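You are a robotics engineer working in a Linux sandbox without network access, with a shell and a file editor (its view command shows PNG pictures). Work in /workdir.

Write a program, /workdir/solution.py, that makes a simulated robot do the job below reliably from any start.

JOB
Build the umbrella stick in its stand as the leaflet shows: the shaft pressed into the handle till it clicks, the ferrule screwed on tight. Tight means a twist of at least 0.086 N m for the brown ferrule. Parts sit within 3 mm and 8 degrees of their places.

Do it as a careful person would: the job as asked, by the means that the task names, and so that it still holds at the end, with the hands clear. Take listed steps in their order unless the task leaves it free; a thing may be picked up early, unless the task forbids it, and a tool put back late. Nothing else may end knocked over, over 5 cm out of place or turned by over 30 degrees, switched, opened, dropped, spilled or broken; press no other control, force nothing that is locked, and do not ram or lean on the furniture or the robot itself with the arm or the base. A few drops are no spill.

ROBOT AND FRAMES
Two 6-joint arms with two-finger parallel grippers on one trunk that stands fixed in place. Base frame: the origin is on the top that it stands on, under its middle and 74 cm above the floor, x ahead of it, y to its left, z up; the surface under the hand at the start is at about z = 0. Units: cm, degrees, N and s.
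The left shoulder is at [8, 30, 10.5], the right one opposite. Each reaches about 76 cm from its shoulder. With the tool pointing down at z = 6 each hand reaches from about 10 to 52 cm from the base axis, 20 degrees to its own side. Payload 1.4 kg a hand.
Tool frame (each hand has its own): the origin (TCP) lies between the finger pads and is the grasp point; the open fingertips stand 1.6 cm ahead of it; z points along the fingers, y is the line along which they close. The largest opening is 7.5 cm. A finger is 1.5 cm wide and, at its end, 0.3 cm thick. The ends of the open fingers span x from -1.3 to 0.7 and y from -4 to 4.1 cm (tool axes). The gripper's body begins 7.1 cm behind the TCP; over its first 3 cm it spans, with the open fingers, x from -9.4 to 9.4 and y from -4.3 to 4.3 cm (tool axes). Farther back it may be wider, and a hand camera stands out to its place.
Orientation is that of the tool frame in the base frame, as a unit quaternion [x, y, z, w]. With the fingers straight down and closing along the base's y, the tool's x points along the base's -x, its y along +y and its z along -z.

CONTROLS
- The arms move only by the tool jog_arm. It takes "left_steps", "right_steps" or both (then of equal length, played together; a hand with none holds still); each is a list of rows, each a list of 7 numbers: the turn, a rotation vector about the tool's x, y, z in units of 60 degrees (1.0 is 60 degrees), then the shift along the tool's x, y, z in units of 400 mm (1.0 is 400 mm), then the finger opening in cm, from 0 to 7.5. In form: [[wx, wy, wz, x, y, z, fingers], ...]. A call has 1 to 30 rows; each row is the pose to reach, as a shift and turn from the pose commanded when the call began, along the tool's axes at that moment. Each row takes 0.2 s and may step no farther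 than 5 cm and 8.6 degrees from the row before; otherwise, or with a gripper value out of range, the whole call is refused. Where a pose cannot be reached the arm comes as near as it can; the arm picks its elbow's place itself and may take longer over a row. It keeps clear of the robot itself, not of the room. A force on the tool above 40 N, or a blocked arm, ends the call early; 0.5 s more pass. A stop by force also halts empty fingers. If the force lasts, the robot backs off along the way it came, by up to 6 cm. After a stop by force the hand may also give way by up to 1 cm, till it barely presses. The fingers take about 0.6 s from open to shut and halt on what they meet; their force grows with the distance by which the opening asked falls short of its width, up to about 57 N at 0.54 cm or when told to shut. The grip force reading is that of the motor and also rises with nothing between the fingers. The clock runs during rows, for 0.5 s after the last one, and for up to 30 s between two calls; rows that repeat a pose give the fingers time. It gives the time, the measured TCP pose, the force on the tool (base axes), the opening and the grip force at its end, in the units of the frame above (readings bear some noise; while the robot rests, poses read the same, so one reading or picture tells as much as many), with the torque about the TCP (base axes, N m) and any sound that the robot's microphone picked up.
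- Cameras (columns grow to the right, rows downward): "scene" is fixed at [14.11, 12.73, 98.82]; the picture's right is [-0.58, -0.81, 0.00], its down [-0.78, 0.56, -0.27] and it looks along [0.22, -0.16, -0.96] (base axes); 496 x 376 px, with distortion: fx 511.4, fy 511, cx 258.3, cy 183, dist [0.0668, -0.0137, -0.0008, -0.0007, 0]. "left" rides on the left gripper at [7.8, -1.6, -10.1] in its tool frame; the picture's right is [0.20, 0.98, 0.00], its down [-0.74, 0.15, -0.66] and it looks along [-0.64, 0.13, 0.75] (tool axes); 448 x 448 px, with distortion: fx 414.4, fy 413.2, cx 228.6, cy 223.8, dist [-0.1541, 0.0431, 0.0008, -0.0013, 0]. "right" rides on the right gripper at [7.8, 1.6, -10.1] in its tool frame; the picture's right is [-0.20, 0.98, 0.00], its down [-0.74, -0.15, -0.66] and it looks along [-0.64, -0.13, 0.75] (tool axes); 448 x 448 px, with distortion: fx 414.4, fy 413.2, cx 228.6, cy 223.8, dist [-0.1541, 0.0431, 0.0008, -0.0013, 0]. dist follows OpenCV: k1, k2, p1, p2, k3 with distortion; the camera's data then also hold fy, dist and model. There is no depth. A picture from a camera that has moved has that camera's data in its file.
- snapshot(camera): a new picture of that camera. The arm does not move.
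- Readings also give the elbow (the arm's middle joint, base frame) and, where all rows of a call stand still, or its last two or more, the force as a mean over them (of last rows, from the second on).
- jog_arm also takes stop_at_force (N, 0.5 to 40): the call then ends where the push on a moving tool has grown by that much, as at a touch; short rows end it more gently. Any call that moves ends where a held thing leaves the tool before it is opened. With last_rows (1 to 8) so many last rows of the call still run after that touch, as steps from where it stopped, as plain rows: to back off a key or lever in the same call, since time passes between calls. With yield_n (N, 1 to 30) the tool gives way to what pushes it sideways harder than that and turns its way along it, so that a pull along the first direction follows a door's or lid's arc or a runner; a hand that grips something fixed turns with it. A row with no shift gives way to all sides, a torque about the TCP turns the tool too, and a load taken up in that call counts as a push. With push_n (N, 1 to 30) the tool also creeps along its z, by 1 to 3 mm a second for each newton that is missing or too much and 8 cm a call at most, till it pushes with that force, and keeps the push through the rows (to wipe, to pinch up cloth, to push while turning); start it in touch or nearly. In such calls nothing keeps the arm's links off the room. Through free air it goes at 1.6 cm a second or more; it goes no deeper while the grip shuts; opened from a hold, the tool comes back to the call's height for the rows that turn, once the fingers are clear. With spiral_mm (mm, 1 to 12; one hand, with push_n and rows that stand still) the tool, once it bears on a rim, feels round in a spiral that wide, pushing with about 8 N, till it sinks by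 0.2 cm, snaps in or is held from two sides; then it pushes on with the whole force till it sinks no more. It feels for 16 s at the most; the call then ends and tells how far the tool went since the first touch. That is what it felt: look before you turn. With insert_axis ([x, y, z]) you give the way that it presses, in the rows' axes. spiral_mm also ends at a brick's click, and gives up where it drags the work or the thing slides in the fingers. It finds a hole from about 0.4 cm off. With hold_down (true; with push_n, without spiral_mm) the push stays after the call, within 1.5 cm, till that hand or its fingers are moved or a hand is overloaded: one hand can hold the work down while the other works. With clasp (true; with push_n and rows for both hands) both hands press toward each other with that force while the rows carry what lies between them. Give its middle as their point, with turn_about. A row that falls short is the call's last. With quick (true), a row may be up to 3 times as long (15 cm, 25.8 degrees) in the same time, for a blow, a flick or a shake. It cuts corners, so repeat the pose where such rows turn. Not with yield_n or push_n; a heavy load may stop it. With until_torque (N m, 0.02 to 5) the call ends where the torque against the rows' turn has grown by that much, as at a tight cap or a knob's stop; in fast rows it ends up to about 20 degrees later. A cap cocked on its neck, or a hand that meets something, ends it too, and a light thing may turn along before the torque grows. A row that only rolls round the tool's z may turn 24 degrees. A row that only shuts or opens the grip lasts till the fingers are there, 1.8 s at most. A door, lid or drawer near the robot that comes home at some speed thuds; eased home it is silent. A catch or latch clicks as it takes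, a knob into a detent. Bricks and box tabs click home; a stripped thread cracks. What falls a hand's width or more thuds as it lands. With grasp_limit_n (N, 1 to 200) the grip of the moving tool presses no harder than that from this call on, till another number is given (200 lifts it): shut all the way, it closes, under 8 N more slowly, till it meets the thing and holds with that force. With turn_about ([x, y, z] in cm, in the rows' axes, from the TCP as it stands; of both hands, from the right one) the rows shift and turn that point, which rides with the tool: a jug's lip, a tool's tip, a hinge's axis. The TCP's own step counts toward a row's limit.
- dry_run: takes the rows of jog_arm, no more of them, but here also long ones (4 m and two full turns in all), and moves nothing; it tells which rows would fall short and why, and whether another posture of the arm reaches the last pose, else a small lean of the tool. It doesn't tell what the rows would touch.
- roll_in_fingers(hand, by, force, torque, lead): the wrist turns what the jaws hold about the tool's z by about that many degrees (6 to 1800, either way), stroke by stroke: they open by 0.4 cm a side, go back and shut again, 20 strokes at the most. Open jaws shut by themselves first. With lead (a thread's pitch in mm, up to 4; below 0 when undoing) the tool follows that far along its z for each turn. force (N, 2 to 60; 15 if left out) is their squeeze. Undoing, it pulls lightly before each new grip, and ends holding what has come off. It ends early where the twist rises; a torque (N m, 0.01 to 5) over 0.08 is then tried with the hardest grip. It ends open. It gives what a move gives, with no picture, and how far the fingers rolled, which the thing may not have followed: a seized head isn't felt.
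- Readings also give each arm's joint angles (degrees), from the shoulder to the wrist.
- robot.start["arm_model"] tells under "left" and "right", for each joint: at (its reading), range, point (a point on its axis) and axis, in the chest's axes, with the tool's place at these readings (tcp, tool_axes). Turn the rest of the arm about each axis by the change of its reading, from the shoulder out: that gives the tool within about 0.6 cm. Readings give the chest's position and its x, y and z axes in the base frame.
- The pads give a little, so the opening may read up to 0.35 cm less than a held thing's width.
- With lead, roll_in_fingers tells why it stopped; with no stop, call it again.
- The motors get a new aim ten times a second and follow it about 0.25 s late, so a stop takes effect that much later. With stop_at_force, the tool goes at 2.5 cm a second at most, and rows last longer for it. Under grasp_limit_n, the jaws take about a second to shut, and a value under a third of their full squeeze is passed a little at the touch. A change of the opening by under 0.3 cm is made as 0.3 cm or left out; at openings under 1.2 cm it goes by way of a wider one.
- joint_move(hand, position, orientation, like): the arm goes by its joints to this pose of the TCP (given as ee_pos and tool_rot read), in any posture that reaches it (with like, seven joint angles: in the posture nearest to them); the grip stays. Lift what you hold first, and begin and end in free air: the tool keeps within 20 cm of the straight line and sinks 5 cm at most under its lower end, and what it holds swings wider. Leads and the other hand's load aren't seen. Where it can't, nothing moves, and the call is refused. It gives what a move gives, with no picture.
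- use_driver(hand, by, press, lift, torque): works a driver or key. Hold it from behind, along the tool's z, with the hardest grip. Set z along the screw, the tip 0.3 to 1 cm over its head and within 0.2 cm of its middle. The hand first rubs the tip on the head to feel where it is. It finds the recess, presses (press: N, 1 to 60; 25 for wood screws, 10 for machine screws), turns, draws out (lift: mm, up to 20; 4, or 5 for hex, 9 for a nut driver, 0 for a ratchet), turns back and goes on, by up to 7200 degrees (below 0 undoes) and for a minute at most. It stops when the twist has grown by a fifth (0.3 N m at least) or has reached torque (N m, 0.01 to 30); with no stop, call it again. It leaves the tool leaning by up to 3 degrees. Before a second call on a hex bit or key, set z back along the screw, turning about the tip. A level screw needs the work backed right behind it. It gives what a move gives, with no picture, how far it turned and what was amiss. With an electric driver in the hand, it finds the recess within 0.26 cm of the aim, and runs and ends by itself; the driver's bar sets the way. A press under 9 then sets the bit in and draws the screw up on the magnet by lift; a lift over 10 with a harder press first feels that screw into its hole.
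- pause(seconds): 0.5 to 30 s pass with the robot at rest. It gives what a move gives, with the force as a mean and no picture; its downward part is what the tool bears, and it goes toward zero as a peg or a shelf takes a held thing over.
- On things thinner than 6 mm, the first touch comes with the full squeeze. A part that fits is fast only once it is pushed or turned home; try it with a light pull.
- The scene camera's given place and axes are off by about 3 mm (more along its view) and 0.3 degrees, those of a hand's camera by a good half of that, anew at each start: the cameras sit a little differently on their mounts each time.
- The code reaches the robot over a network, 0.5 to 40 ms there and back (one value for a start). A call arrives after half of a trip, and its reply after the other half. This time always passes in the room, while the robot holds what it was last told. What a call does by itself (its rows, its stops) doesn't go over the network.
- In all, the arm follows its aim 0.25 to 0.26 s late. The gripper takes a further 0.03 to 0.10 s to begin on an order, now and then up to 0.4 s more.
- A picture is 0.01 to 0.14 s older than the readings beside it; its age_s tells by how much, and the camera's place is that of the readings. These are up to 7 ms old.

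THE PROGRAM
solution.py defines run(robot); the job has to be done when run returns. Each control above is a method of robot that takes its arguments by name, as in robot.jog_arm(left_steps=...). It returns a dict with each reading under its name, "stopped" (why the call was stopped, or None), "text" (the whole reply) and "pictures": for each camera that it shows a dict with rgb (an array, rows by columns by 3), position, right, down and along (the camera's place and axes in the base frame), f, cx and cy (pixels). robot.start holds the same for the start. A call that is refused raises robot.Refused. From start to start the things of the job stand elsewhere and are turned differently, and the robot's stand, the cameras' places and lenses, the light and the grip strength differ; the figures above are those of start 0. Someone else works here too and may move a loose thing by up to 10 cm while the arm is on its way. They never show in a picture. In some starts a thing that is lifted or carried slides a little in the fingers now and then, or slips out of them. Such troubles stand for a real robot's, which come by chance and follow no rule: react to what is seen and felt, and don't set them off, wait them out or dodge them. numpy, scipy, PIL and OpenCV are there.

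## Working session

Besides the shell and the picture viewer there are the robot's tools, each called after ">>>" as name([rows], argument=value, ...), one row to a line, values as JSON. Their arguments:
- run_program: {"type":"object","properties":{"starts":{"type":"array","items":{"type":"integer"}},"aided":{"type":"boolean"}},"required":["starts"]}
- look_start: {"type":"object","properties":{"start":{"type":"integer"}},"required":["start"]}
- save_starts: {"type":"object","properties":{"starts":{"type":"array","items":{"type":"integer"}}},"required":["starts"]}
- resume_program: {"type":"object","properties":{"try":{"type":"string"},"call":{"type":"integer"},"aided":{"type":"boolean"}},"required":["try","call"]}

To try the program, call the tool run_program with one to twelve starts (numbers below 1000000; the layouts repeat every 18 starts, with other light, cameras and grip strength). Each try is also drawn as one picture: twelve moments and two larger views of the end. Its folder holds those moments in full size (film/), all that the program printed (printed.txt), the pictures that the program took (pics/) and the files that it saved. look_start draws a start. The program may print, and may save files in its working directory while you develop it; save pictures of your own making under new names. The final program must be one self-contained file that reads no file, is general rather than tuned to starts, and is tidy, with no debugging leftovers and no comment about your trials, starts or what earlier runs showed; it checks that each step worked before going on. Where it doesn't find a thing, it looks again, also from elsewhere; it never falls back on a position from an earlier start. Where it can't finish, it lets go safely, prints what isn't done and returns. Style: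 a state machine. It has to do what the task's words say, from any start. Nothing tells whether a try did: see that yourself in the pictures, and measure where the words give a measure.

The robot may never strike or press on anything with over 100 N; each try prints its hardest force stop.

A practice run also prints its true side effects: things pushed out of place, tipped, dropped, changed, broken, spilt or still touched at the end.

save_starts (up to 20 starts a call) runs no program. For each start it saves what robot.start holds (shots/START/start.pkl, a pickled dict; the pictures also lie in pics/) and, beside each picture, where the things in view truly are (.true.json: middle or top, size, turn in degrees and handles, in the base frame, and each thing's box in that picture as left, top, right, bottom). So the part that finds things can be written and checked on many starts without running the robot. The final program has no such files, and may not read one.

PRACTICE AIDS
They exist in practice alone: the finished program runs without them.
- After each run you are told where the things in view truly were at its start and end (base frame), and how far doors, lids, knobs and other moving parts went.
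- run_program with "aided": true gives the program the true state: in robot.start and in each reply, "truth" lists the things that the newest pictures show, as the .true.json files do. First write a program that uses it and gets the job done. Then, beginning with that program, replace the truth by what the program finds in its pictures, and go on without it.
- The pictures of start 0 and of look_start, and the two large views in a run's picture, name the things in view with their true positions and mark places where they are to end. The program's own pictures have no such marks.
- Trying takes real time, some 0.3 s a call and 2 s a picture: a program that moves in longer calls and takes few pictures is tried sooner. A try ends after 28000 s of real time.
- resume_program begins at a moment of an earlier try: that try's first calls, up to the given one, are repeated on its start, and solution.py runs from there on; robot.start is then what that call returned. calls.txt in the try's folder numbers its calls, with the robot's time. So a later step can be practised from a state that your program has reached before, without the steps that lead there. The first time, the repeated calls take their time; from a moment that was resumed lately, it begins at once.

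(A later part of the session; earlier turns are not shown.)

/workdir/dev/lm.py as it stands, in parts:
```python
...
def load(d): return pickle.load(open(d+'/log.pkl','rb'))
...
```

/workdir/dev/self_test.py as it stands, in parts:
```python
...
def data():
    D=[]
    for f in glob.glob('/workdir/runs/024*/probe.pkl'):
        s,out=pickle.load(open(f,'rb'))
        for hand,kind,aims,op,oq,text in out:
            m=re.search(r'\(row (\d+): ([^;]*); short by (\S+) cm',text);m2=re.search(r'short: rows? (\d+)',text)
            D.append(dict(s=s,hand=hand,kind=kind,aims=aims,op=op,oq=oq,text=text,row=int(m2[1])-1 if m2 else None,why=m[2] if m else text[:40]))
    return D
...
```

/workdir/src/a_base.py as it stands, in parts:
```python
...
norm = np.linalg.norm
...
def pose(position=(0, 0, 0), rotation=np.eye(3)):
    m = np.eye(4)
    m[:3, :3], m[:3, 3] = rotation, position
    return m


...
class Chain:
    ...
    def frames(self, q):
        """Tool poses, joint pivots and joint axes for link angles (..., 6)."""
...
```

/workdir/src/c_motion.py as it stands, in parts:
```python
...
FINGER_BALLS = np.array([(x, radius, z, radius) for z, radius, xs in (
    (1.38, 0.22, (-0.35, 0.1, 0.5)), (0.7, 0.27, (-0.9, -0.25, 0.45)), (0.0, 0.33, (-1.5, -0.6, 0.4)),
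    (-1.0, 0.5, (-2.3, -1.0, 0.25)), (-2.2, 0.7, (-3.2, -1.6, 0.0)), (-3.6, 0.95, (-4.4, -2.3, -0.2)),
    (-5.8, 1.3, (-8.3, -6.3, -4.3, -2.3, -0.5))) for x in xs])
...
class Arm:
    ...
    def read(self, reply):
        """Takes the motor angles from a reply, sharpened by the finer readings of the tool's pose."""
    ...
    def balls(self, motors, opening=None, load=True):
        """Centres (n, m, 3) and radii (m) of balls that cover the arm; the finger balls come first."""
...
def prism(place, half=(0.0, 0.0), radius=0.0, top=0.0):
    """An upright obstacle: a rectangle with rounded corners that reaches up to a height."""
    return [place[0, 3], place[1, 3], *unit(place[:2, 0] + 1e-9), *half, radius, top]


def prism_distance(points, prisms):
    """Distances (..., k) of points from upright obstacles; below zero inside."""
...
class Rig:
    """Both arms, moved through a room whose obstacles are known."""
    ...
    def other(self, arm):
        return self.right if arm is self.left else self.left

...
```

```bash
cd /workdir; cat src/f_find.py; cat dev/self_test.py dev/self_fit2.py dev/x_probe2.py
```

```text
# -------------------------------------------------------------------------------- finding things

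# A shade is (log red/green, log green/blue, log brightness); a colour is a list of ranges of shades.
TABLE = np.array([0.29, 0.33, 4.62])
GREY = [((-0.08, -0.06, 4.3), (0.15, 0.19, 6.0))]
BLACK = [((-0.1, -0.1, 2.0), (0.18, 0.19, 4.5)), ((0.1, 0.05, 2.0), (0.35, 0.34, 3.7))]
PINE = [((0.1, 0.36, 4.5), (0.25, 0.62, 6.0))]
COLOURS = {"stand": [((-0.08, -0.06, 4.5), (0.12, 0.14, 6.0))], "board": PINE, "holder": PINE,
           "handle": [((-0.8, -0.8, 3.0), (-0.15, -0.18, 5.4))], "shaft": [((-0.1, -0.1, 2.0), (0.4, 0.6, 6.0))],
           "cup": [((0.12, 0.75, 3.3), (0.42, 2.5, 5.4))], "spring": GREY, "runner": BLACK, "sleeve": GREY, "notch": BLACK,
           "washer": [((-0.8, 0.15, 3.2), (-0.12, 0.7, 5.2))], "rosette": [((0.7, -0.1, 3.3), (1.6, 0.4, 5.3))],
           "table": [((0.22, 0.2, 3.6), (0.42, 0.44, 4.85))], "cap": GREY, "ferrule": [((0.45, 0.38, 3.0), (0.75, 0.85, 4.7))],
           "fingers": [((-0.1, -0.1, 2.0), (0.35, 0.34, 4.7))]}
CONTRASTS = {"stand": (-3.5, -3.5, 0.5), "board": (-7.0, 7.0, 2.3)}      # from the table's shade to a plate's
SURE = 0.6
VIEW_DOUBT = np.repeat([0.06, 0.1], 3)
WORK_AREA = np.array([[4.0, -38.0], [60.0, 42.0]])


@functools.lru_cache(6)
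def shades(view):
    logs = np.log(cv2.GaussianBlur(view.rgb.astype(np.float32), (0, 0), 1.0 if view.arm else 0.4) + 8)
    return np.dstack([logs[..., 0] - logs[..., 1], logs[..., 1] - logs[..., 2], logs.mean(2)])


def table_tint(views):
    """A camera's colour cast, from the wood of the table."""
    grid = np.mgrid[8:48, -22:25, 0:1].reshape(3, -1).T
    wood = np.vstack([sample(shades(view), view.project(grid[in_sight(view, grid)])) for view in views])
    wood = wood[wood[:, 0] > np.percentile(wood[:, 0], 40)]
    return np.clip(np.median(wood, 0) - TABLE, [-0.12, -0.12, -0.3], [0.12, 0.12, 0.3])


@functools.lru_cache(8)
def layers(view, name):
    """A picture's shades, and as a fourth layer how well each pixel has a thing's colour, from 0 to 1."""
    image = shades(view) - view.tint.astype(np.float32)
    beyond = [np.sum((np.maximum(np.maximum(low - image, image - high), 0) / np.float32([0.06, 0.07, 0.25])) ** 2, 2)
              for low, high in np.float32(COLOURS[name])]
    return np.dstack([image, 1 / (1 + np.min(beyond, 0)) ** 2])


def looks(view, thing):
    """The layers by which a thing is known; a spring in the fingers goes by its ribs."""
    if thing.name == "spring" and thing.holder:
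        return ribbing(view, thing)[..., None] * np.float32([0.25, 0, 0, 1])
    return layers(view, thing.name)


def all_round(edges, normals):
    """The mean of some edges' strengths (..., n), lessened where one side of the outline has none."""
    sides = np.maximum(normals @ circle(1, 0, 6)[:, :2].T - 0.3, 0)
    return np.sqrt(edges.mean(-1) * np.exp(np.log((edges @ sides + 0.4) / (sides.sum(0) + 1)).mean(-1)))


def colour_chart(view, thing, reach, screens):
    """How well a thing's outline and colour fit a picture at shifts of up to `reach` pixels, and the chart's step."""
    place, step = thing.seen_at(view), np.clip(reach / 14, 0.6, 2.2)
    eye = carry(inverse(place), view.eye)
    size = thing.shape.radius * view.focal[0] / norm(eye - thing.shape.middle)
    points, pixels, normals, rim = contour(view, thing, screens, np.clip(size / 7, 1.0, 8.0))
    skin = carry(place, thing.shape.skin(eye, 30))
    skin = view.project(skin[in_sight(view, skin, screens)])
    if rim.sum() < 8 or len(skin) < 4:
        return None
    gap = 2.2 if view.arm else 1.3
    beside = carry(inverse(place) @ view.pose, 300 * view.rays(pixels + gap * normals))
    outer = np.flatnonzero(rim & ~blocked(eye, beside, thing.shape.quads))
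    outer = outer[::len(outer) // 120 + 1]
    if len(outer) < 8:
        return None
    image, line = looks(view, thing), np.arange(-int(reach / step) - 1, int(reach / step) + 2) * step
    shifts = np.stack(np.meshgrid(line, line), -1)[:, :, None]
    inner, out = (sample(image, shifts + (pixels + way * gap * normals)[outer]) for way in (-1, 1))
    contrast = np.sum(((inner - out)[..., :3] / np.float32((0.1, 0.12, 0.3))) ** 2, -1)
    edges = contrast / (contrast + 1) * (0.25 + 0.75 * inner[..., 3])
    if thing.name != "shaft":
        edges *= 1 - 0.4 * out[..., 3]
    filling = np.sqrt(sample(image, shifts + skin)[..., 3].mean(-1))
    return all_round(edges, normals[outer]) * filling * (1 - np.exp(-len(outer) / 8)), step


@functools.lru_cache(4)
def edge_layers(view):
    """How clearly an edge runs through each pixel, for each of twelve directions across it."""
    dx, dy, grain = gradients(view)
    xx, xy, yy = (np.einsum("ijk,ijk->ij", a, b) for a, b in ((dx, dx), (dx, dy), (dy, dy)))
    ways = np.float32(circle(1, 0, 24)[:12, :2])
    across, found = [np.sqrt(abs(c * c * xx + 2 * c * s * xy + s * s * yy)) for c, s in ways], []
    for k, way in enumerate(np.round(1.2 * ways).astype(int)):
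        clean = np.maximum(across[k] - 0.8 * across[k - 6] - np.float32(grain), 0)
        clean *= across[k] >= np.maximum(np.roll(across[k], way, (1, 0)), np.roll(across[k], -way, (1, 0)))
        found.append(cv2.GaussianBlur(cv2.dilate(clean / (clean + np.float32(4 * grain)), None), (0, 0), 0.7))
    return np.array(found)


def edge_chart(view, thing, reach, screens):
    """How well a thing's edges lie on a picture's at shifts of up to `reach` pixels, and the chart's step."""
    _, pixels, normals, _ = contour(view, thing, screens, 4.0)
    if len(pixels) < 10:
        return None
    edges, size = edge_layers(view), (2 * int(reach) + 3,) * 2
    ways = np.round(deg(np.arctan2(normals[:, 1], normals[:, 0])) / 15).astype(int) % 12
    patches = [cv2.getRectSubPix(edges[way], size, tuple(pixel)) for way, pixel in zip(ways, pixels)]
    return all_round(np.dstack(patches), normals), 1.0


def locate(views, thing, reach, screens=(), charting=colour_chart):
    """Shifts a thing, by up to `reach` along each axis, to where the pictures show it best.

    Returns its score there, from 0 to 1, and the views that had it in sight.
    """
    pitch, most = (0.04, 22) if charting is edge_chart else (0.06, 14 if min(reach) else 24)
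    counts = [0 if r == 0 else int(np.clip(r / pitch, 3, most)) for r in reach]
    grid = np.stack(np.meshgrid(*[np.linspace(-1, 1, 2 * n + 1) for n in counts]), -1).reshape(-1, 3)
    scores, used = np.zeros(len(grid)), []
    for view in views:
        middle = carry(thing.seen_at(view), thing.shape.middle)
        if (middle - view.eye) @ view.pose[:3, 2] < 5:
            continue
        shifts = view.project(middle + grid * reach @ thing.frame(view)[:3, :3].T) - view.project(middle)
        chart, step = charting(view, thing, abs(shifts).max(), screens) or (None, None)
        if chart is not None:
            scores += sample(chart.astype(np.float32), shifts / step + len(chart) // 2)
            used.append(view)
    if not used:
        return 0.0, used
    best = np.argmax(scores * (1 - 0.06 * np.sum((grid * np.sign(reach)) ** 2, 1)))
    thing.place = moved(thing.place, grid[best] * reach)
    return scores[best] / len(used), used


def align(view, hand):
    """Shifts a watching camera so that it shows the fingers of the other hand where they are."""
    tool, opening = view.tools[hand], view.openings.pop(hand)
    fingers = Thing("fingers", tool, shape=Shape(*finger_lofts(opening, 0.0, FINGER[2:])))
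    if locate([view], fingers, (0.9, 0.9, 0.9))[0] > 0.25:
        locate([view], fingers, (0.16, 0.16, 0.16), charting=edge_chart)
        view.correct(np.r_[(tool - fingers.place)[:3, 3], 0, 0, 0])
    view.openings[hand] = opening


def find_foot(views, rod, screens):
    """Slides a rod along its axis to where its two sides end in the pictures. Returns whether that was far."""
    levels, evidence = np.arange(70, -90, -1) * 0.05, 0
    for view in views:
        axis = carry(rod.seen_at(view), np.outer(levels, UP))
        side = rod.shape.radius * unit(np.cross(axis[0] - axis[1], view.eye - axis))
        pixels = view.project([axis + side, axis - side])
        edges = sample(edge_layers(view)[round(heading(pixels[0, 0] - pixels[1, 0]) / 15) % 12], pixels)
        evidence += in_sight(view, axis, screens) * (edges.min(0) - 0.25)
    gains = np.cumsum(evidence) - evidence[levels >= 0].sum()
    if gains.max() > 3:
        rod.place = rod.place @ pose(UP * levels[gains.argmax()])
    return gains.max() > 3


def track(views, held, target, reach):
    """Finds a held part, which may have slid or turned in the fingers, and its target in two hands' pictures."""
    align(views[1], held.holder.hand)
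    locate(views, target, (reach, reach, 0.3), [held], edge_chart)
    charting, options = colour_chart if held.name == "spring" else edge_chart, []
    slides, step = [(1.1, 0, 0.06), (1.0, 0, 0.3), (0.92, 0, 1.0)], np.clip(30 / held.shape.height, 2.5, 7.5)
    for weight, tilt, span in slides + [(0.88, count * step, 1.0) for count in (-1, 1, -2, 2, -3, 3)]:
        if tilt and (held.name == "spring" or max(option[0] for option in options) > SURE + 0.05):
            break
        option = held.at(moved(held.place, rotation=spin(1, tilt), about=np.zeros(3)))
        score = locate(views, option, (span, min(span, 0.12), span), [target], charting)[0]
        if span > 0.3:
            score = locate(views, option, (0.3, 0.12, 0.3), [target], charting)[0]
        options.append((weight * score, tilt, option.place))
    _, tilt, held.place = max(options, key=lambda option: option[0])
    turning = 3.0 if tilt else 0.3 if held.name == "spring" else 1.0
    doubts = {held: [0.12, 0.05, 0.12, 0.5, turning, 1.0], target: [0.15, 0.15, 0.1, 0.4, 0.4, 1.0], views[1]: 2 * VIEW_DOUBT}
    for _ in range(3):
        fit(views, doubts, spreads=(2.0, 1.4, 1.0, 0.8))
        if held.name != "shaft" or not find_foot(views, held, [target]):
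            break
    return np.array([o[0] for o in options])  #DBG


def is_tall(name):
    return SHAPES[name].height > 1.5 * SHAPES[name].radius


def tilt_of(thing):
    return angle_between(thing.place[:3, 2], UP)


def middle_of(thing):
    return carry(thing.place, thing.shape.middle)


def postures(name):
    """Turns in which a part may be met, each with how likely it is."""
    tall, turns = is_tall(name), [(spin(2, yaw), 1.0) for yaw in (range(0, 90, 22) if name == "handle" else [0])]
    return turns + [(spin(2, yaw) @ spin(1, 90 if tall else 48), 0.9) for yaw in range(0, 360, 20 if tall else 30)]


def resting(name, view, pixel, rotation, support):
    """A thing with its middle at a pixel and its lowest point on whatever supports it there."""
    shape, level = SHAPES[name], 0.6
    rise = -((shape.points - shape.middle) @ rotation[2]).min()
    for _ in range(2):
        level = support(name, view.on_level([pixel], level + rise)[0])
    return Thing(name, pose(view.on_level([pixel], level + rise)[0] - rotation @ shape.middle, rotation))


def blobs(view, name, allowed, count):
    """Pixels in the middle of patches that have a thing's colour and size, the clearest first."""
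    shape, ((x0, y0), (x1, y1)) = SHAPES[name], WORK_AREA
    grid = np.mgrid[x0:x1:0.2, y0:y1:0.2, 0:1].transpose(1, 2, 3, 0)[:, :, 0] + UP * (0.5 + shape.height / 2)
    pixels = view.project(grid)
    chart, size = sample(layers(view, name), pixels)[..., 3] * view.inside(pixels), 3 * shape.radius
    core = cv2.GaussianBlur(chart, (0, 0), size)
    around = [np.roll(core, step, (0, 1)) for step in np.round(circle(3.2 * size, 0, 8)[:, :2]).astype(int)]
    strength = core - (np.sort(around, 0)[-2] if size < 8 else 0)
    peaks = np.argwhere((strength == cv2.dilate(strength, np.ones((int(size) * 4 + 1,) * 2))) & (strength > 0.01))
    peaks = peaks[allowed(grid[tuple(peaks.T)]) & view.inside(pixels[tuple(peaks.T)])] if len(peaks) else peaks
    return [pixels[i, j] for i, j in sorted(peaks, key=lambda peak: -strength[tuple(peak)])[:count]]


def spill(view, thing):
    """The share of a brightly coloured thing's surroundings that has its colour as well."""
    if thing.name not in ("handle", "cup", "washer", "rosette"):
        return 0.0
    pixels, ways = view.project(carry(thing.place, thing.shape.points)), circle(1, 0, 24)[:, :2]
    centre, gap = pixels.mean(0), 0.5 * view.focal[0] / norm(middle_of(thing) - view.eye) + 1
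    return sample(layers(view, thing.name), centre + ways * (((pixels - centre) @ ways.T).max(0) + gap)[:, None])[:, 3].mean()


def hunt(view, name, allowed, support, count):
    """The places in a picture that look most like a thing, best first, with their scores."""
    found, reach = [], 0.5 + 0.25 * SHAPES[name].radius
    for pixel in blobs(view, name, allowed, count):
        options = [(resting(name, view, pixel, rotation, support), weight) for rotation, weight in postures(name)]
        options = [(weight * locate([view], thing, (reach, reach, 0))[0], thing) for thing, weight in options]
        score, thing = max(options, key=lambda option: option[0])
        found.append((score * (1 - spill(view, thing)) ** 2, thing))
    return sorted(found, key=lambda option: -option[0])


def find_plate(views, name, allowed):
    """How clearly a plain rectangular plate stands out from the table on all four sides, and the plate where it does so best."""
    pitch, middle, gap = 0.25, np.array([30.0, 0.0, 0.7]), 3
    line = np.arange(-170, 171) * pitch
    cells = np.stack(np.meshgrid(line, line, 0.0), -1)[:, :, 0]
    size, coarse, charts = cells.shape[:2], cells[::4, ::4].reshape(-1, 3) + middle, []

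    def spread_out(flags):
        return cv2.resize(np.float32(flags).reshape(cells[::4, ::4].shape[:2]), size)

    for view in views:
        shade, seen = sample(shades(view), view.project(cells + middle)), spread_out(in_sight(view, coarse))
        gaudy = np.any(abs(shade - (0.2, 0.35, 0))[..., :2] > (0.4, 0.55), -1)
        charts.append(np.float32(np.dstack([shade @ CONTRASTS[name], seen, gaudy * seen])))
    free, options = spread_out(allowed(coarse)), []
    halves = np.round(SHAPES[name].points[:, :2].max(0) / pitch).astype(int)
    for yaw in range(0, 180, 3):
        matrix = cv2.getRotationMatrix2D((size[0] // 2,) * 2, yaw, 1.0)
        score, *images = (cv2.warpAffine(chart, matrix, size) for chart in (free, *charts))
        inside = cv2.blur(sum(images), (2 * halves).tolist())
        score *= (1 - inside[..., 2] / (inside[..., 1] + 0.01)) ** 6
        for axis, way in itertools.product((0, 1), (1, -1)):
            sums = 0
            for image in images:
                inner, outer = (np.roll(image, -way * (halves[axis] + step), 1 - axis) for step in (-gap, gap))
                seen = inner[..., 1] * outer[..., 1]
                sums += np.dstack([np.clip(inner[..., 0] - outer[..., 0] - 0.3, 0, 1) * seen, seen])
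            sums = cv2.blur(sums / np.maximum(sums[..., 1:], 1), np.where([axis, 1 - axis], 2 * halves - 1, 1).tolist())
            score *= (sums[..., 0] + 0.015) / (sums[..., 1] + 0.06)
        cell = np.unravel_index(score.argmax(), score.shape)
        options.append((score[cell] ** 0.25, Thing(name, pose((spin(2, yaw) @ cells[cell] + middle) * [1, 1, 0], spin(2, yaw)))))
    return max(options, key=lambda option: option[0])


def roughness(view, thing):
    """How much fine pattern a picture shows on the wall of a tube."""
    place, shape = thing.seen_at(view), thing.shape
    eye = carry(inverse(place), view.eye)
    wall = np.vstack([circle(shape.radius, z) for z in np.linspace(0.2, 0.7, 8) * shape.height])
    wall = wall[unit(wall[:, :2]) @ unit(eye[:2]) > 0.6]
    grey = np.log(view.rgb.astype(np.float32).mean(2) + 30)
    detail = cv2.GaussianBlur(grey, (0, 0), 0.7) - cv2.GaussianBlur(grey, (0, 0), 1.6)
    return np.median(abs(sample(detail, view.project(carry(place, wall)))))


def examine(views, name, point, support, screens=()):
    """The pose in which a part that rests near a point best explains some pictures, and its score."""
    shape, options, results = SHAPES[name], [], []
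    for rotation, weight in postures(name):
        if weight < 1 and max(option[0] for option in options) > SURE + 0.1:
            break
        rise = -((shape.points - shape.middle) @ rotation[2]).min()
        thing = Thing(name, pose([*point[:2], support(name, point) + rise + 0.1] - rotation @ shape.middle, rotation))
        options.append((weight * locate(views, thing, (1.4, 1.4, 0.35), screens)[0], weight, thing))
    cameras = {view: VIEW_DOUBT for view in views}
    for _, weight, thing in sorted(options, key=lambda option: -option[0])[:4]:
        tilt = 1e-3 if weight == 1 and is_tall(name) or name == "notch" else 12
        found = fit(views, {thing: [0.3, 0.3, 0.15, tilt, tilt, 12], **cameras}, screens, keep=False)
        if tilt > 1 and tilt_of(thing) < (20 if is_tall(name) else 6):
            thing.place = moved(thing.place, rotation=swing(thing.place[:3, 2], UP), about=middle_of(thing))
        scores = [locate([view], thing.at(thing.place), (0.15, 0.15, 0.15), screens) for view in views]
        score = np.mean([score for score, used in scores if used] or 0)
        results.append((np.sqrt(weight) * score * (0.3 + np.mean([share for share, _ in found.values()])), score, thing))
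    _, score, thing = max(results, key=lambda result: result[0])
    if name in ("spring", "sleeve"):
        ribbed = np.clip(np.mean([roughness(view, thing) for view in views]) / 0.012 - 0.9, 0, 1)
        score *= 0.4 + 0.6 * (ribbed if name == "spring" else 1 - ribbed)
    return score * (1 - np.mean([spill(view, thing) for view in views])) ** 3, thing
import sys,re,collections;sys.path.insert(0,'/workdir/dev')
from env import *
def data():
    D=[]
    for f in glob.glob('/workdir/runs/024*/probe.pkl'):
        s,out=pickle.load(open(f,'rb'))
        for hand,kind,aims,op,oq,text in out:
            m=re.search(r'\(row (\d+): ([^;]*); short by (\S+) cm',text);m2=re.search(r'short: rows? (\d+)',text)
            D.append(dict(s=s,hand=hand,kind=kind,aims=aims,op=op,oq=oq,text=text,row=int(m2[1])-1 if m2 else None,why=m[2] if m else text[:40]))
    return D
if __name__=='__main__':
    D=data();print(collections.Counter((d['kind'],d['why']) for d in D).most_common(20))
    for d in D[:12]: print(d['text'][:250])
    class R: start=D[0]['s']
    rig=Rig(R);A={a.hand:a for a in rig.arms}
    for kind in range(3):
      for why in('body','other'):
        g=[rig.gaps(A[d['hand']],d['aims'][d['row']],opening=d['op'],partner=d['oq'])[0][0] for d in D if d['kind']==kind and d['row'] and why in d['why']]
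        if g: print(kind,why,len(g),np.percentile(g,[0,5,25,50,75,95,100]))
exec(open('/workdir/dev/self_fit.py').read().split("if __name__=='__main__':\n    import mat")[0])
from scipy.optimize import least_squares
C75=np.array([(A[d['hand']].balls(q,7.5)[0][0]*[1,-A[d['hand']].chain.side,1]) for d,q,h in S])
def cyl(c,cen,Rr,top,half=(0,0)):
    return prism_distance(c,[prism(pose([*cen,0]),half,Rr,top)])[...,0]
def parts(x,C):
    R1,h1,R2,R3,R4,h4,R5,lean,pm,o2=x[:10];delta=np.r_[x[10:15],0,x[15],x[15]][grp];rr=r+delta;out=[]
    for W in(P,Q):
        cen=W[0,0,:2];own=W is P
        g=[cyl(C,cen,R1,h1)-rr,norm(C-(W[:,0]+o2*(W[:,1]-W[:,0]))[:,None],axis=-1)-R2-rr,seg(C,W[:,1],W[:,2])-R3-rr,cyl(C,cen,pm,.6+pm,(3.8,10))-rr]
        if own:
            for a in g: a[:,grp>=6]=99
        out+=g
    n=len(C);out+=[cyl(C,(0,0),R4,h4)-rr,seg(C,np.tile([0,0,5.],(n,1)),np.tile([-lean*.5,0,55],(n,1)))-R5-rr]
    return np.array(out)
def res(x,C):
    g=parts(x,C).min((0,2));return np.where(hit,g,np.minimum(g,0))
x0=np.array([6.3,12,5.5,4.5,5.5,6,3,10,.5,1,0,0,0,0,0,0.])
if __name__=='__main__':
  for name,CC in(('actual',C),('open',C75)):
    f=least_squares(lambda x:np.r_[res(x,CC),.3*(x-x0)],x0,loss='soft_l1',f_scale=.3,max_nfev=25);x=f.x;print(name,f.cost,x)
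    G_=parts(x,CC);g=G_.min((0,2));which=G_.min(2).argmin(0);ball=grp[G_.min(0).argmin(1)]
    for w in range(10):
        for b in range(8):
            m=hit&(which==w)&(ball==b)
            if m.sum()>8: print('  ',['base','shoulder','upper','plate','obase','oshoulder','oupper','oplate','foot','mast'][w],GN[b],m.sum(),np.percentile(g[m],[1,10,50,90,99]))
    print('  free',np.percentile(g[~hit],[0,1,5]))

def run(robot):
    import re
    job = Job(robot); rig, bench = job.rig, job.bench
    for arm in rig.arms:
        x, y, z = arm.tool[:3, 3]
        path = [arm.chain.motors(pose([x, y, h], leaning(0, np.interp(h, [13, 16, 25], [0, 14, 40]))), -3) for h in np.linspace(z + 1, 25, 12)]
        rig.follow(arm, [q for q in path if q is not None], 1.5); rig.regain(arm)
    for arm in rig.arms: bench.park(arm)
    for arm in rig.arms: rig.set_grip(arm, 3.0); rig.set_grip(arm, 3.0)
    R = np.random.default_rng(int(abs(robot.start["left_ee_pos"][2]) * 1000)); out = []; t0 = time.time()
    def rand(arm, p):
        return arm.chain.motors(pose(p, spin(2, heading(p - arm.chain.base)) @ leaning(0, R.uniform(-30, 62)) @ spin(0, R.normal() * 18) @ spin(2, R.uniform(-115, 115) * R.choice([0.15, 1]))), 1.0)
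    while len(out) < 700 and time.time() - t0 < 520:
        arm = rig.arms[len(out) % 2]; other = rig.other(arm); kind = len(out) // 2 % 3
        centre = [arm.chain.base, np.zeros(3), other.chain.base][kind] * [1, 1, 0]
        for _ in range(3000):
            way = spin(2, R.uniform(-110, 110) if kind < 2 else -arm.chain.side * R.uniform(0, 100))[:, 0]
            p = centre + way * R.uniform(3, 18) + UP * (R.uniform(1, 26) if kind == 0 else 1 + 25 * R.random() ** 2)
            goal = rand(arm, p)
            if goal is None: continue
            g = rig.gaps(arm, goal)[0][0]
            if not -5 < g < 0.5: continue
            pre = arm.chain.motors(moved(arm.chain.tool(goal), (way + R.normal(size=3) * 0.3) * R.uniform(5, 9)), 1.0)
            if pre is None or abs(pre - goal).max() > 40: continue
            lead = np.linspace(arm.aim, pre, 13)[1:]
            if rig.gaps(arm, lead)[0].min() > 2.0: break
        aims = np.vstack([lead, np.linspace(pre, goal, 19)[1:]]); opening = float(3.0)
        try: text = robot.dry_run(left_steps=arm.rows(aims, [opening] * 30))["text"] if arm.hand == "left" else robot.dry_run(right_steps=arm.rows(aims, [opening] * 30))["text"]
        except robot.Refused as e: text = "refused " + str(e)
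        out.append((arm.hand, kind, aims, opening, other.aim.copy(), text))
    pickle.dump((robot.start, out), open("probe.pkl", "wb")); print(len(out))
```

```bash
cd /workdir; cat dev/self_fit.py; cat src/y_debug.py | head -70; cat dev/build.py; sed -n 268,292p src/g_bench.py
```

```text
exec(open('/workdir/dev/self_test.py').read().split("if __name__")[0])
D=data()
class R: start=D[0]['s']
rig=Rig(R);A={a.hand:a for a in rig.arms}
S=[]
for d in D:
    if d['row'] and d['row']>12 and 'meet' in d['why']: S.append((d,(d['aims'][d['row']]*.25+.75*d['aims'][d['row']-1]),1))
    elif 'every' in d['why']: S.append((d,d['aims'][-1],0))
C=[];P=[];Q=[];T=[]
for d,q,hit in S:
    a=A[d['hand']];o=rig.other(a);m=np.array([1,-a.chain.side,1])
    a.chain.links=lambda q:q
    c,r=a.balls(q,d['op']);C.append(c[0]*m);t,p,_=a.chain.frames(q);P.append(p*m);Q.append(o.chain.frames(d['oq'])[1]*m);T.append(t)
C,P,Q,T=map(np.array,(C,P,Q,T));hit=np.array([s[2] for s in S],bool);kind=np.array([s[0]['kind'] for s in S]);why=np.array(['other' in s[0]['why'] for s in S]);op=np.array([s[0]['op'] for s in S])
nf=2*len(FINGER_BALLS);nb=len(BODY_BALLS);nc=len(CAMERA_BALLS)
grp=np.r_[[0]*nf,[1]*20,[2]*4,[3]*2,[4]*5,[5],[6]*4,[7]*4];GN=['finger','body','wrist','side','stalk','cam','upper','fore']
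def seg(c,a,b):
    ab=(b-a)[:,None];t=np.clip(((c-a[:,None])*ab).sum(-1)/((ab**2).sum(-1)+1e-9),0,1);return norm(c-a[:,None]-t[...,None]*ab,axis=-1)
if __name__=='__main__':
    import matplotlib


# DBG-BEGIN
np.set_printoptions(precision=2, suppress=True, linewidth=170)
LOG = open("log.txt", "w")
VIEWS, NUDGES, FITS, STATES, AIMS = [], [], [], [], {}
STD = ("t:", "left_", "right_", "chest", "left joints", "right joints")
def _log(self, *a):
    print(f"[{getattr(self, 'calls', 0)} {getattr(self, 'clock', 0):.0f}s]", *a, file=LOG, flush=True)
def _note(self, reply):
    self.calls = getattr(self, "calls", 0) + 1
    self.clock = reply.get("t", 0)
    self.truth = reply.get("truth", getattr(self, "truth", None))
    STATES.append((self.calls, {a.hand: (a.q.copy(), np.array(reply[a.hand + "_force"]), np.array(reply[a.hand + "_torque"]), a.opening, reply[a.hand + "_grip_force"]) for a in self.arms}))
    extra = [l for l in reply["text"].splitlines() if not l.startswith(STD)]
    if extra and extra != ["taken"] or reply["stopped"]:
        self.log("REPLY", reply["stopped"], extra)
def _keep(self, view, picture):
    self.calls = getattr(self, "calls", 0) + 1
    view.index = len(VIEWS)
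    VIEWS.append(dict(pic={k: v for k, v in picture.items() if k != "rgb"}, jpg=_spool(view.rgb), tint=view.tint, truth=getattr(self, "truth", None), hand=view.arm.hand if view.arm else None,
        pose=view.pose.copy(), tag=getattr(self, "tag", ""), call=self.calls,
        arms={a.hand: dict(q=a.q.copy(), slack=a.slack.copy(), opening=a.opening, offset=a.chain.offset.copy(), mount=a.mount, tool=a.tool,
                           load=a.load.name if a.load else None, in_hand=a.load.place.copy() if a.load else None) for a in self.arms}))
SPOOL = open("spool.bin", "w+b")
def _spool(rgb):
    data = cv2.imencode(".png", rgb)[1].tobytes(); SPOOL.write(data); return len(data)
def _dump(robot, extra=None):
    SPOOL.seek(0)
    for v in VIEWS: v["jpg"] = np.frombuffer(SPOOL.read(v["jpg"]), np.uint8)
    SPOOL.truncate(0)
    pickle.dump((robot.start, VIEWS, dict(extra or {}, nudges=NUDGES, fits=FITS, states=STATES, aims=AIMS)), open("views.pkl", "wb"))
def _record(label, views, things):
    FITS.append((label, [(v.index, v.pose.copy(), {h: t.copy() for h, t in v.tools.items()}) for v in views],
                 [(t.name, t.place.copy(), t.holder.hand if t.holder else None) for t in things], [None if t.shape is SHAPES[t.name] else t.shape.lofts for t in things]))
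    return len(FITS) - 1
Rig.log, Rig.note, Rig.keep = _log, _note, _keep
import sys, types, base64, zlib
def _module():
    m = types.ModuleType(__name__); m.__dict__.update(globals()); sys.modules[__name__] = m
def _checkpoint(job, state):
    _module()
    rig, bench = job.rig, job.bench
    saved = rig.robot, bench.views, bench.scenes
    rig.robot, bench.views, bench.scenes = None, [], []
    Shape.__reduce__ = lambda s: (Shape, tuple(s.lofts))
    open(f"ck_{rig.calls:04d}_{state.name}_{job.name}.pkl", "wb").write(pickle.dumps((job, state.name)))
    rig.robot, bench.views, bench.scenes = saved
def _resume(robot, blob):
    _module()
    job, state = pickle.loads(zlib.decompress(base64.b64decode(blob)))
    job.rig.robot = robot
    if AT:
        job.rig.calls = AT[0] - 1
        job.rig.take(robot.start if "left_ee_pos" in robot.start else robot.pause(seconds=0.5))
        for a in job.rig.arms: a.aim = np.array(AT[1].get(a.hand, a.aim))
        for n, p, h in AT[2]:
            if h: job.arm.load.place = np.array(p)
            else: job.target = job.built().at(np.array(p))
    return job, State[state]
def _truth(rig, name):
    full = dict(handle='square blue handle',cup='yellow tip cup',spring='buffer spring',runner='slim runner',sleeve='white stop sleeve',notch='top notch',washer='green felt washer',rosette='red rosette',cap='silver top cap',shaft='short shaft',ferrule='brown ferrule').get(name)
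    return "".join("<%.1f %.1f %.1f t%d y%d>" % (*t["centre"], t["tilt"], t["yaw"]) for t in getattr(rig, "truth", None) or [] if t["name"] == full)
RESUME = AT = None
STOP_AFTER = None
# DBG-END
"""build.py [final] [resume RUN PATTERN] [stop STATE NAME] [extra FILE]"""
import sys,glob,re,base64,zlib
a=sys.argv[1:];fs=sorted(glob.glob('/workdir/src/[a-x]_*.py'));s=''.join(open(f).read() for f in fs)
if 'final' in a:
    s=re.sub(r'[ ]*# DBG-BEGIN.*?# DBG-END\n','',s,flags=re.S);s=''.join(l for l in s.splitlines(True) if '#DBG' not in l)
else:
    s+=open('/workdir/src/y_debug.py').read()
    if 'resume' in a:
        i=a.index('resume');d=glob.glob(f'/workdir/runs/{a[i+1]}*')[0];f=sorted(glob.glob(f'{d}/ck_*{a[i+2]}*.pkl'))[0]
        s+='RESUME = %r\n'%base64.b64encode(zlib.compress(open(f,'rb').read())).decode();print(d.split('/')[-1],f.split('/')[-1])
    if 'at' in a:
        import pickle;call=int(a[a.index('at')+1]);X=pickle.load(open(d+'/views.pkl','rb'))[2];A={}
        for k in sorted(X['aims']):
            if k<=call: A[X['aims'][k][0]]=X['aims'][k][1].tolist()
        F=[f for f in X['fits'] if pickle.load(open(d+'/views.pkl','rb'))[1][f[1][-1][0]]['call']<=call][-1]
        s+='AT = %r\n'%((call,A,[(n,p.tolist(),h) for n,p,h in F[2]]),)
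    if 'stop' in a: i=a.index('stop');s+='STOP_AFTER = (%r, %r)\n'%(a[i+1],a[i+2])
    if 'extra' in a: s+=open(a[a.index('extra')+1]).read()
compile(s,'solution.py','exec');open('/workdir/solution.py','w').write(s)
            score = locate(views, holder, (0.4, 0.4, 0.2))[0] * locate(views, shaft, (0.4, 0.4, 0), [holder])[0]
            self.rig.log("holder", point, len(views), np.sqrt(score).round(2), holder.place[:3, 3] - point, shaft.place[:3, 3] - point)  #DBG
            if score > 0.2 ** 2:
                self.note("holder", Thing("holder", pose(point)))
                self.note("shaft", shaft)
                return True
        return False

    def hints(self, name, pictures):
        """Places where pictures hint at a part, the likeliest first."""
        claimed = [p for key, thing in self.things.items() if key != name and thing.name != "board"
                   for p in footprint(thing)[-1:]]
        found = []
        for view in pictures:
            def allowed(points):
                return self.open_table(points) & (prism_distance(points * [1, 1, 0], claimed).min(1) > 0.2) & in_sight(view, points)

            found += hunt(view, name, allowed, self.support, 3 if view.arm else 7)
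        distinct = []
        for score, thing in sorted(found, key=lambda option: -option[0]):
            if score > 0.12 and all(norm(middle_of(thing) - point) > 2 for _, point in distinct):
                distinct.append((score, middle_of(thing)))
        return distinct

    def verify(self, name, point, eager):
```

```bash
cd /workdir; sed -i "s#glob.glob('/workdir/runs/024\*/probe.pkl')#glob.glob('/workdir/runs/%s*/probe.pkl'%__import__('os').environ.get('PR','024'))#" dev/self_test.py; for p in 024 025; do echo == $p; PR=$p OMP_NUM_THREADS=1 timeout 500 python dev/self_fit2.py 2>&1 | head -60; done
```

```text
== 024
actual 291.6765997792527 [ 6.02 11.37  4.7   3.98  4.82  6.35  2.7  29.85  1.81  0.93  0.11  1.93  0.    1.09  0.    0.  ]
   base finger 24 [-1.97 -1.29  0.03  1.7   2.02]
   base cam 16 [-0.71 -0.26  0.08  0.83  1.74]
   shoulder finger 72 [-0.79 -0.29  0.08  1.73  2.86]
   shoulder body 65 [-1.75 -0.71  0.21  1.23  1.83]
   shoulder cam 287 [-0.48 -0.32 -0.02  0.25  0.53]
   upper cam 318 [-0.86 -0.67  0.08  0.52  1.67]
   plate finger 106 [-2.27 -1.53 -0.03  1.49  2.34]
   obase finger 180 [-1.78 -0.95  0.01  1.62  2.12]
   obase body 129 [-1.92 -0.79  0.22  1.16  1.94]
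   obase cam 9 [-1.94 -1.66 -0.74 -0.22  0.39]
   oupper finger 53 [-0.88 -0.64 -0.24  1.52  3.5 ]
   oupper body 101 [-2.04 -1.29  0.23  1.67  3.11]
   oupper cam 18 [-0.71 -0.54  0.26  1.76  3.5 ]
   oplate finger 198 [-2.87 -1.51 -0.09  1.32  2.46]
   foot finger 160 [-1.21 -0.59  0.08  1.7   2.36]
   foot body 55 [-2.51 -1.72 -0.04  1.32  2.27]
   foot cam 15 [-1.3  -1.02 -0.16  0.35  0.74]
   mast finger 43 [-0.83 -0.46  0.2   1.59  1.89]
   mast body 70 [-2.   -1.16  0.17  1.36  1.87]
   mast cam 26 [-1.36 -1.05 -0.19  1.    1.19]
  free [-3.11 -1.8  -0.68]
open 215.056979410782 [ 5.82 10.34  4.96  3.93  5.    4.97  3.32 36.33  1.46  0.77  0.17 -0.71  0.    0.97  0.    0.  ]
   base finger 24 [-1.42 -1.01 -0.2   0.35  0.59]
   base cam 9 [-0.53 -0.13  0.24  1.27  2.01]
   shoulder finger 140 [-0.57 -0.32  0.02  0.73  2.91]
   shoulder cam 316 [-0.52 -0.32 -0.03  0.28  0.54]
   upper cam 308 [-0.82 -0.63  0.11  0.59  1.75]
   plate finger 97 [-2.5  -1.16 -0.11  1.39  2.25]
   obase finger 229 [-1.59 -0.76  0.1   0.78  2.47]
   oshoulder finger 76 [-0.49 -0.16  0.16  0.53  1.01]
   oupper finger 142 [-0.89 -0.65 -0.16  1.58  4.04]
   oupper side 11 [-1.49 -1.11 -0.08  2.04  2.33]
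   oupper cam 18 [-0.66 -0.5   0.3   1.8   3.54]
   oplate finger 225 [-2.73 -1.36 -0.    1.62  2.93]
   foot finger 180 [-0.5  -0.27  0.02  0.35  0.71]
   foot cam 10 [-0.92 -0.53  0.03  0.14  0.19]
   mast finger 144 [-1.79 -0.84  0.1   0.73  1.15]
   mast side 11 [-0.4   0.03  0.47  1.77  2.26]
   mast cam 32 [-2.22 -1.51 -0.18  0.45  0.73]
  free [-2.83 -1.55 -0.38]
== 025
actual 43.982090607063974 [ 6.07 10.82  4.8   3.96  4.99  5.96  2.1  21.69  1.08  0.88  0.03 -1.01 -0.   -0.68  0.    2.61]
   shoulder finger 20 [-0.25 -0.08  0.17  1.8   2.03]
   shoulder cam 67 [-0.5  -0.27 -0.09  0.25  0.62]
   upper cam 60 [-0.99 -0.6   0.11  0.91  1.94]
   plate finger 14 [-1.29 -0.83 -0.09  1.03  1.42]
   obase finger 67 [-1.64 -0.86  0.06  0.94  2.91]
   oupper finger 21 [-0.57 -0.54 -0.05  2.21  3.23]
   oplate finger 25 [-1.54 -1.07 -0.12  1.49  2.34]
   foot finger 38 [-1.05 -0.45  0.03  0.48  2.26]
   mast finger 11 [-0.41 -0.36  0.25  0.92  1.16]
  free [-1.38 -1.16 -0.34]
open 53.810637978187685 [ 6.24  6.77  5.23  4.13  4.71  5.88  2.89 33.44  2.4   0.54 -1.42  0.36 -0.    0.12  0.   -0.04]
   shoulder finger 14 [-0.79 -0.58 -0.2   1.21  1.54]
   shoulder cam 64 [-0.5  -0.26  0.05  0.33  0.56]
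   upper cam 68 [-1.16 -0.77 -0.01  0.83  1.76]
   plate finger 12 [-1.88 -1.64  0.49  1.13  2.25]
   obase finger 22 [-1.84 -1.24 -0.12  2.14  2.86]
   oshoulder finger 23 [-0.72 -0.54  0.1   0.95  1.86]
   oupper finger 17 [-1.39 -0.88  0.53  2.57  3.94]
   oplate finger 39 [-2.03 -0.99  0.1   1.98  2.85]
   foot finger 30 [-0.71 -0.34  0.03  1.54  2.35]
   mast finger 14 [-0.76 -0.62  0.2   0.86  1.02]
  free [-1.52 -1.32 -0.53]
```

```bash
cd /workdir; cat > dev/self_fit3.py <<'EOF'
import os
exec(open('/workdir/dev/self_test.py').read().split("if __name__")[0])
os.environ['PR']='024';D=data()
for d in D: d['op']=7.5
os.environ['PR']='025';D+=data()
class R: start=D[0]['s']
rig=Rig(R);A={a.hand:a for a in rig.arms}
S=[]
for d in D:
    if d['row'] and d['row']>12 and 'meet' in d['why']: S.append((d,(d['aims'][d['row']]*.25+.75*d['aims'][d['row']-1]),1))
    elif 'every' in d['why']: S.append((d,d['aims'][-1],0))
C=[];P=[];Q=[];T=[]
for d,q,hit in S:
    a=A[d['hand']];o=rig.other(a);m=np.array([1,-a.chain.side,1])
    a.chain.links=lambda q:q
    c,r=a.balls(q,d['op']);C.append(c[0]*m);t,p,_=a.chain.frames(q);P.append(p*m);Q.append(o.chain.frames(d['oq'])[1]*m);T.append(t)
C,P,Q,T=map(np.array,(C,P,Q,T));hit=np.array([s[2] for s in S],bool)
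nf=2*len(FINGER_BALLS)
grp=np.r_[[0]*nf,[1]*20,[2]*4,[3]*2,[4]*5,[5],[6]*4,[7]*4];GN=['finger','body','wrist','side','stalk','cam','upper','fore']
def seg(c,a,b):
    ab=(b-a)[:,None];t=np.clip(((c-a[:,None])*ab).sum(-1)/((ab**2).sum(-1)+1e-9),0,1);return norm(c-a[:,None]-t[...,None]*ab,axis=-1)
from scipy.optimize import least_squares
def cyl(c,cen,Rr,top,half=(0,0)):
    return prism_distance(c,[prism(pose([*cen,0]),half,Rr,top)])[...,0]
NM=['base','shoulder','upper','plate','obase','oshoulder','oupper','oplate','foot','mast']
def parts(x,C):
    R1,h1,R2,R3,R4,h4,R5,lean,o2,PL,PZ,PR,mz=x[:13];delta=np.r_[x[13:18],x[18],0,0][grp];rr=r+delta;out=[];n=len(C)
    for W in(P,Q):
        cen=W[0,0,:2];own=W is P
        g=[cyl(C,cen,R1,h1)-rr,norm(C-(W[:,0]+o2*(W[:,1]-W[:,0]))[:,None],axis=-1)-R2-rr,seg(C,W[:,1],W[:,2])-R3-rr,
           seg(C,np.tile([cen[0],cen[1]-PL,PZ],(n,1)),np.tile([cen[0],cen[1]+PL,PZ],(n,1)))-PR-rr]
        if own:
            for a in g: a[:,grp>=6]=99
        out+=g
    out+=[cyl(C,(0,0),R4,h4)-rr,seg(C,np.tile([0,0,mz],(n,1)),np.tile([-lean*.5,0,55],(n,1)))-R5-rr]
    return np.array(out)
def res(x,C):
    g=parts(x,C).min((0,2));return np.where(hit,g,np.minimum(g,0))
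x0=np.array([5.5,10,5,4,5,5,3,35,.8,6.5,1.5,4.7,5,0,0,0,0,0,0.])
if __name__=='__main__':
    f=least_squares(lambda x:np.r_[res(x,C),.3*(x-x0)],x0,loss='soft_l1',f_scale=.3,max_nfev=25);x=f.x;print(f.cost,dict(zip('R1,h1,R2,R3,R4,h4,R5,lean,o2,PL,PZ,PR,mz,finger,body,wrist,side,stalk,cam'.split(','),x.round(2).tolist())))
    G_=parts(x,C);g=G_.min((0,2));which=G_.min(2).argmin(0);ball=grp[G_.min(0).argmin(1)]
    for w in range(10):
        for b in range(8):
            m=hit&(which==w)&(ball==b)
            if m.sum()>8: print('  ',NM[w],GN[b],m.sum(),np.percentile(g[m],[1,10,50,90,99]))
    print('  free',np.percentile(g[~hit],[0,1,5]))
EOF
OMP_NUM_THREADS=1 timeout 500 python dev/self_fit3.py 2>&1 | head -60; python - <<'EOF'
import pickle
s=pickle.load(open('/workdir/shots/0/start.pkl','rb'))
print(s['arm_model']['right']['range'])
EOF
```

```text
146.23302624353556 {'R1': 3.01, 'h1': 10.06, 'R2': 5.23, 'R3': 3.79, 'R4': 4.87, 'h4': 4.89, 'R5': 2.47, 'lean': 36.96, 'o2': 0.57, 'PL': 7.13, 'PZ': 3.66, 'PR': 4.05, 'mz': 8.15, 'finger': 0.31, 'body': -0.12, 'wrist': 0.0, 'side': 0.99, 'stalk': -0.78, 'cam': 0.04}
   shoulder finger 146 [-0.7  -0.4  -0.06  0.26  0.54]
   shoulder cam 404 [-0.65 -0.35 -0.03  0.32  0.65]
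   upper cam 326 [-0.82 -0.56  0.16  0.6   0.92]
   plate finger 174 [-1.58 -0.72 -0.13  0.28  0.62]
   plate cam 18 [-1.45 -1.11 -0.36  0.56  1.95]
   oshoulder finger 279 [-0.92 -0.3   0.13  0.6   1.01]
   oshoulder cam 10 [-0.81 -0.8  -0.06  0.37  0.53]
   oupper finger 148 [-0.89 -0.67 -0.21  1.75  3.97]
   oupper side 12 [-1.37 -0.95 -0.05  2.07  2.44]
   oupper cam 22 [-0.56 -0.43  0.06  1.8   3.56]
   oplate finger 353 [-1.51 -0.36  0.11  0.42  0.8 ]
   oplate cam 9 [-1.79 -0.64  0.22  0.43  0.44]
   foot finger 211 [-0.6  -0.28  0.03  0.33  0.7 ]
   foot cam 14 [-0.8  -0.34  0.14  0.39  0.47]
   mast finger 158 [-0.99 -0.63  0.12  0.61  1.16]
   mast side 15 [-2.   -0.64  0.52  1.36  1.98]
   mast cam 37 [-1.21 -0.85 -0.3   0.63  0.85]
  free [-1.59 -0.65 -0.23]
[[-148.0, 173.0], [-88.0, 118.0], [0.0, 0.0], [2.0, 175.0], [-88.0, 88.0], [2.0, 178.0], [-118.0, 118.0]]
```

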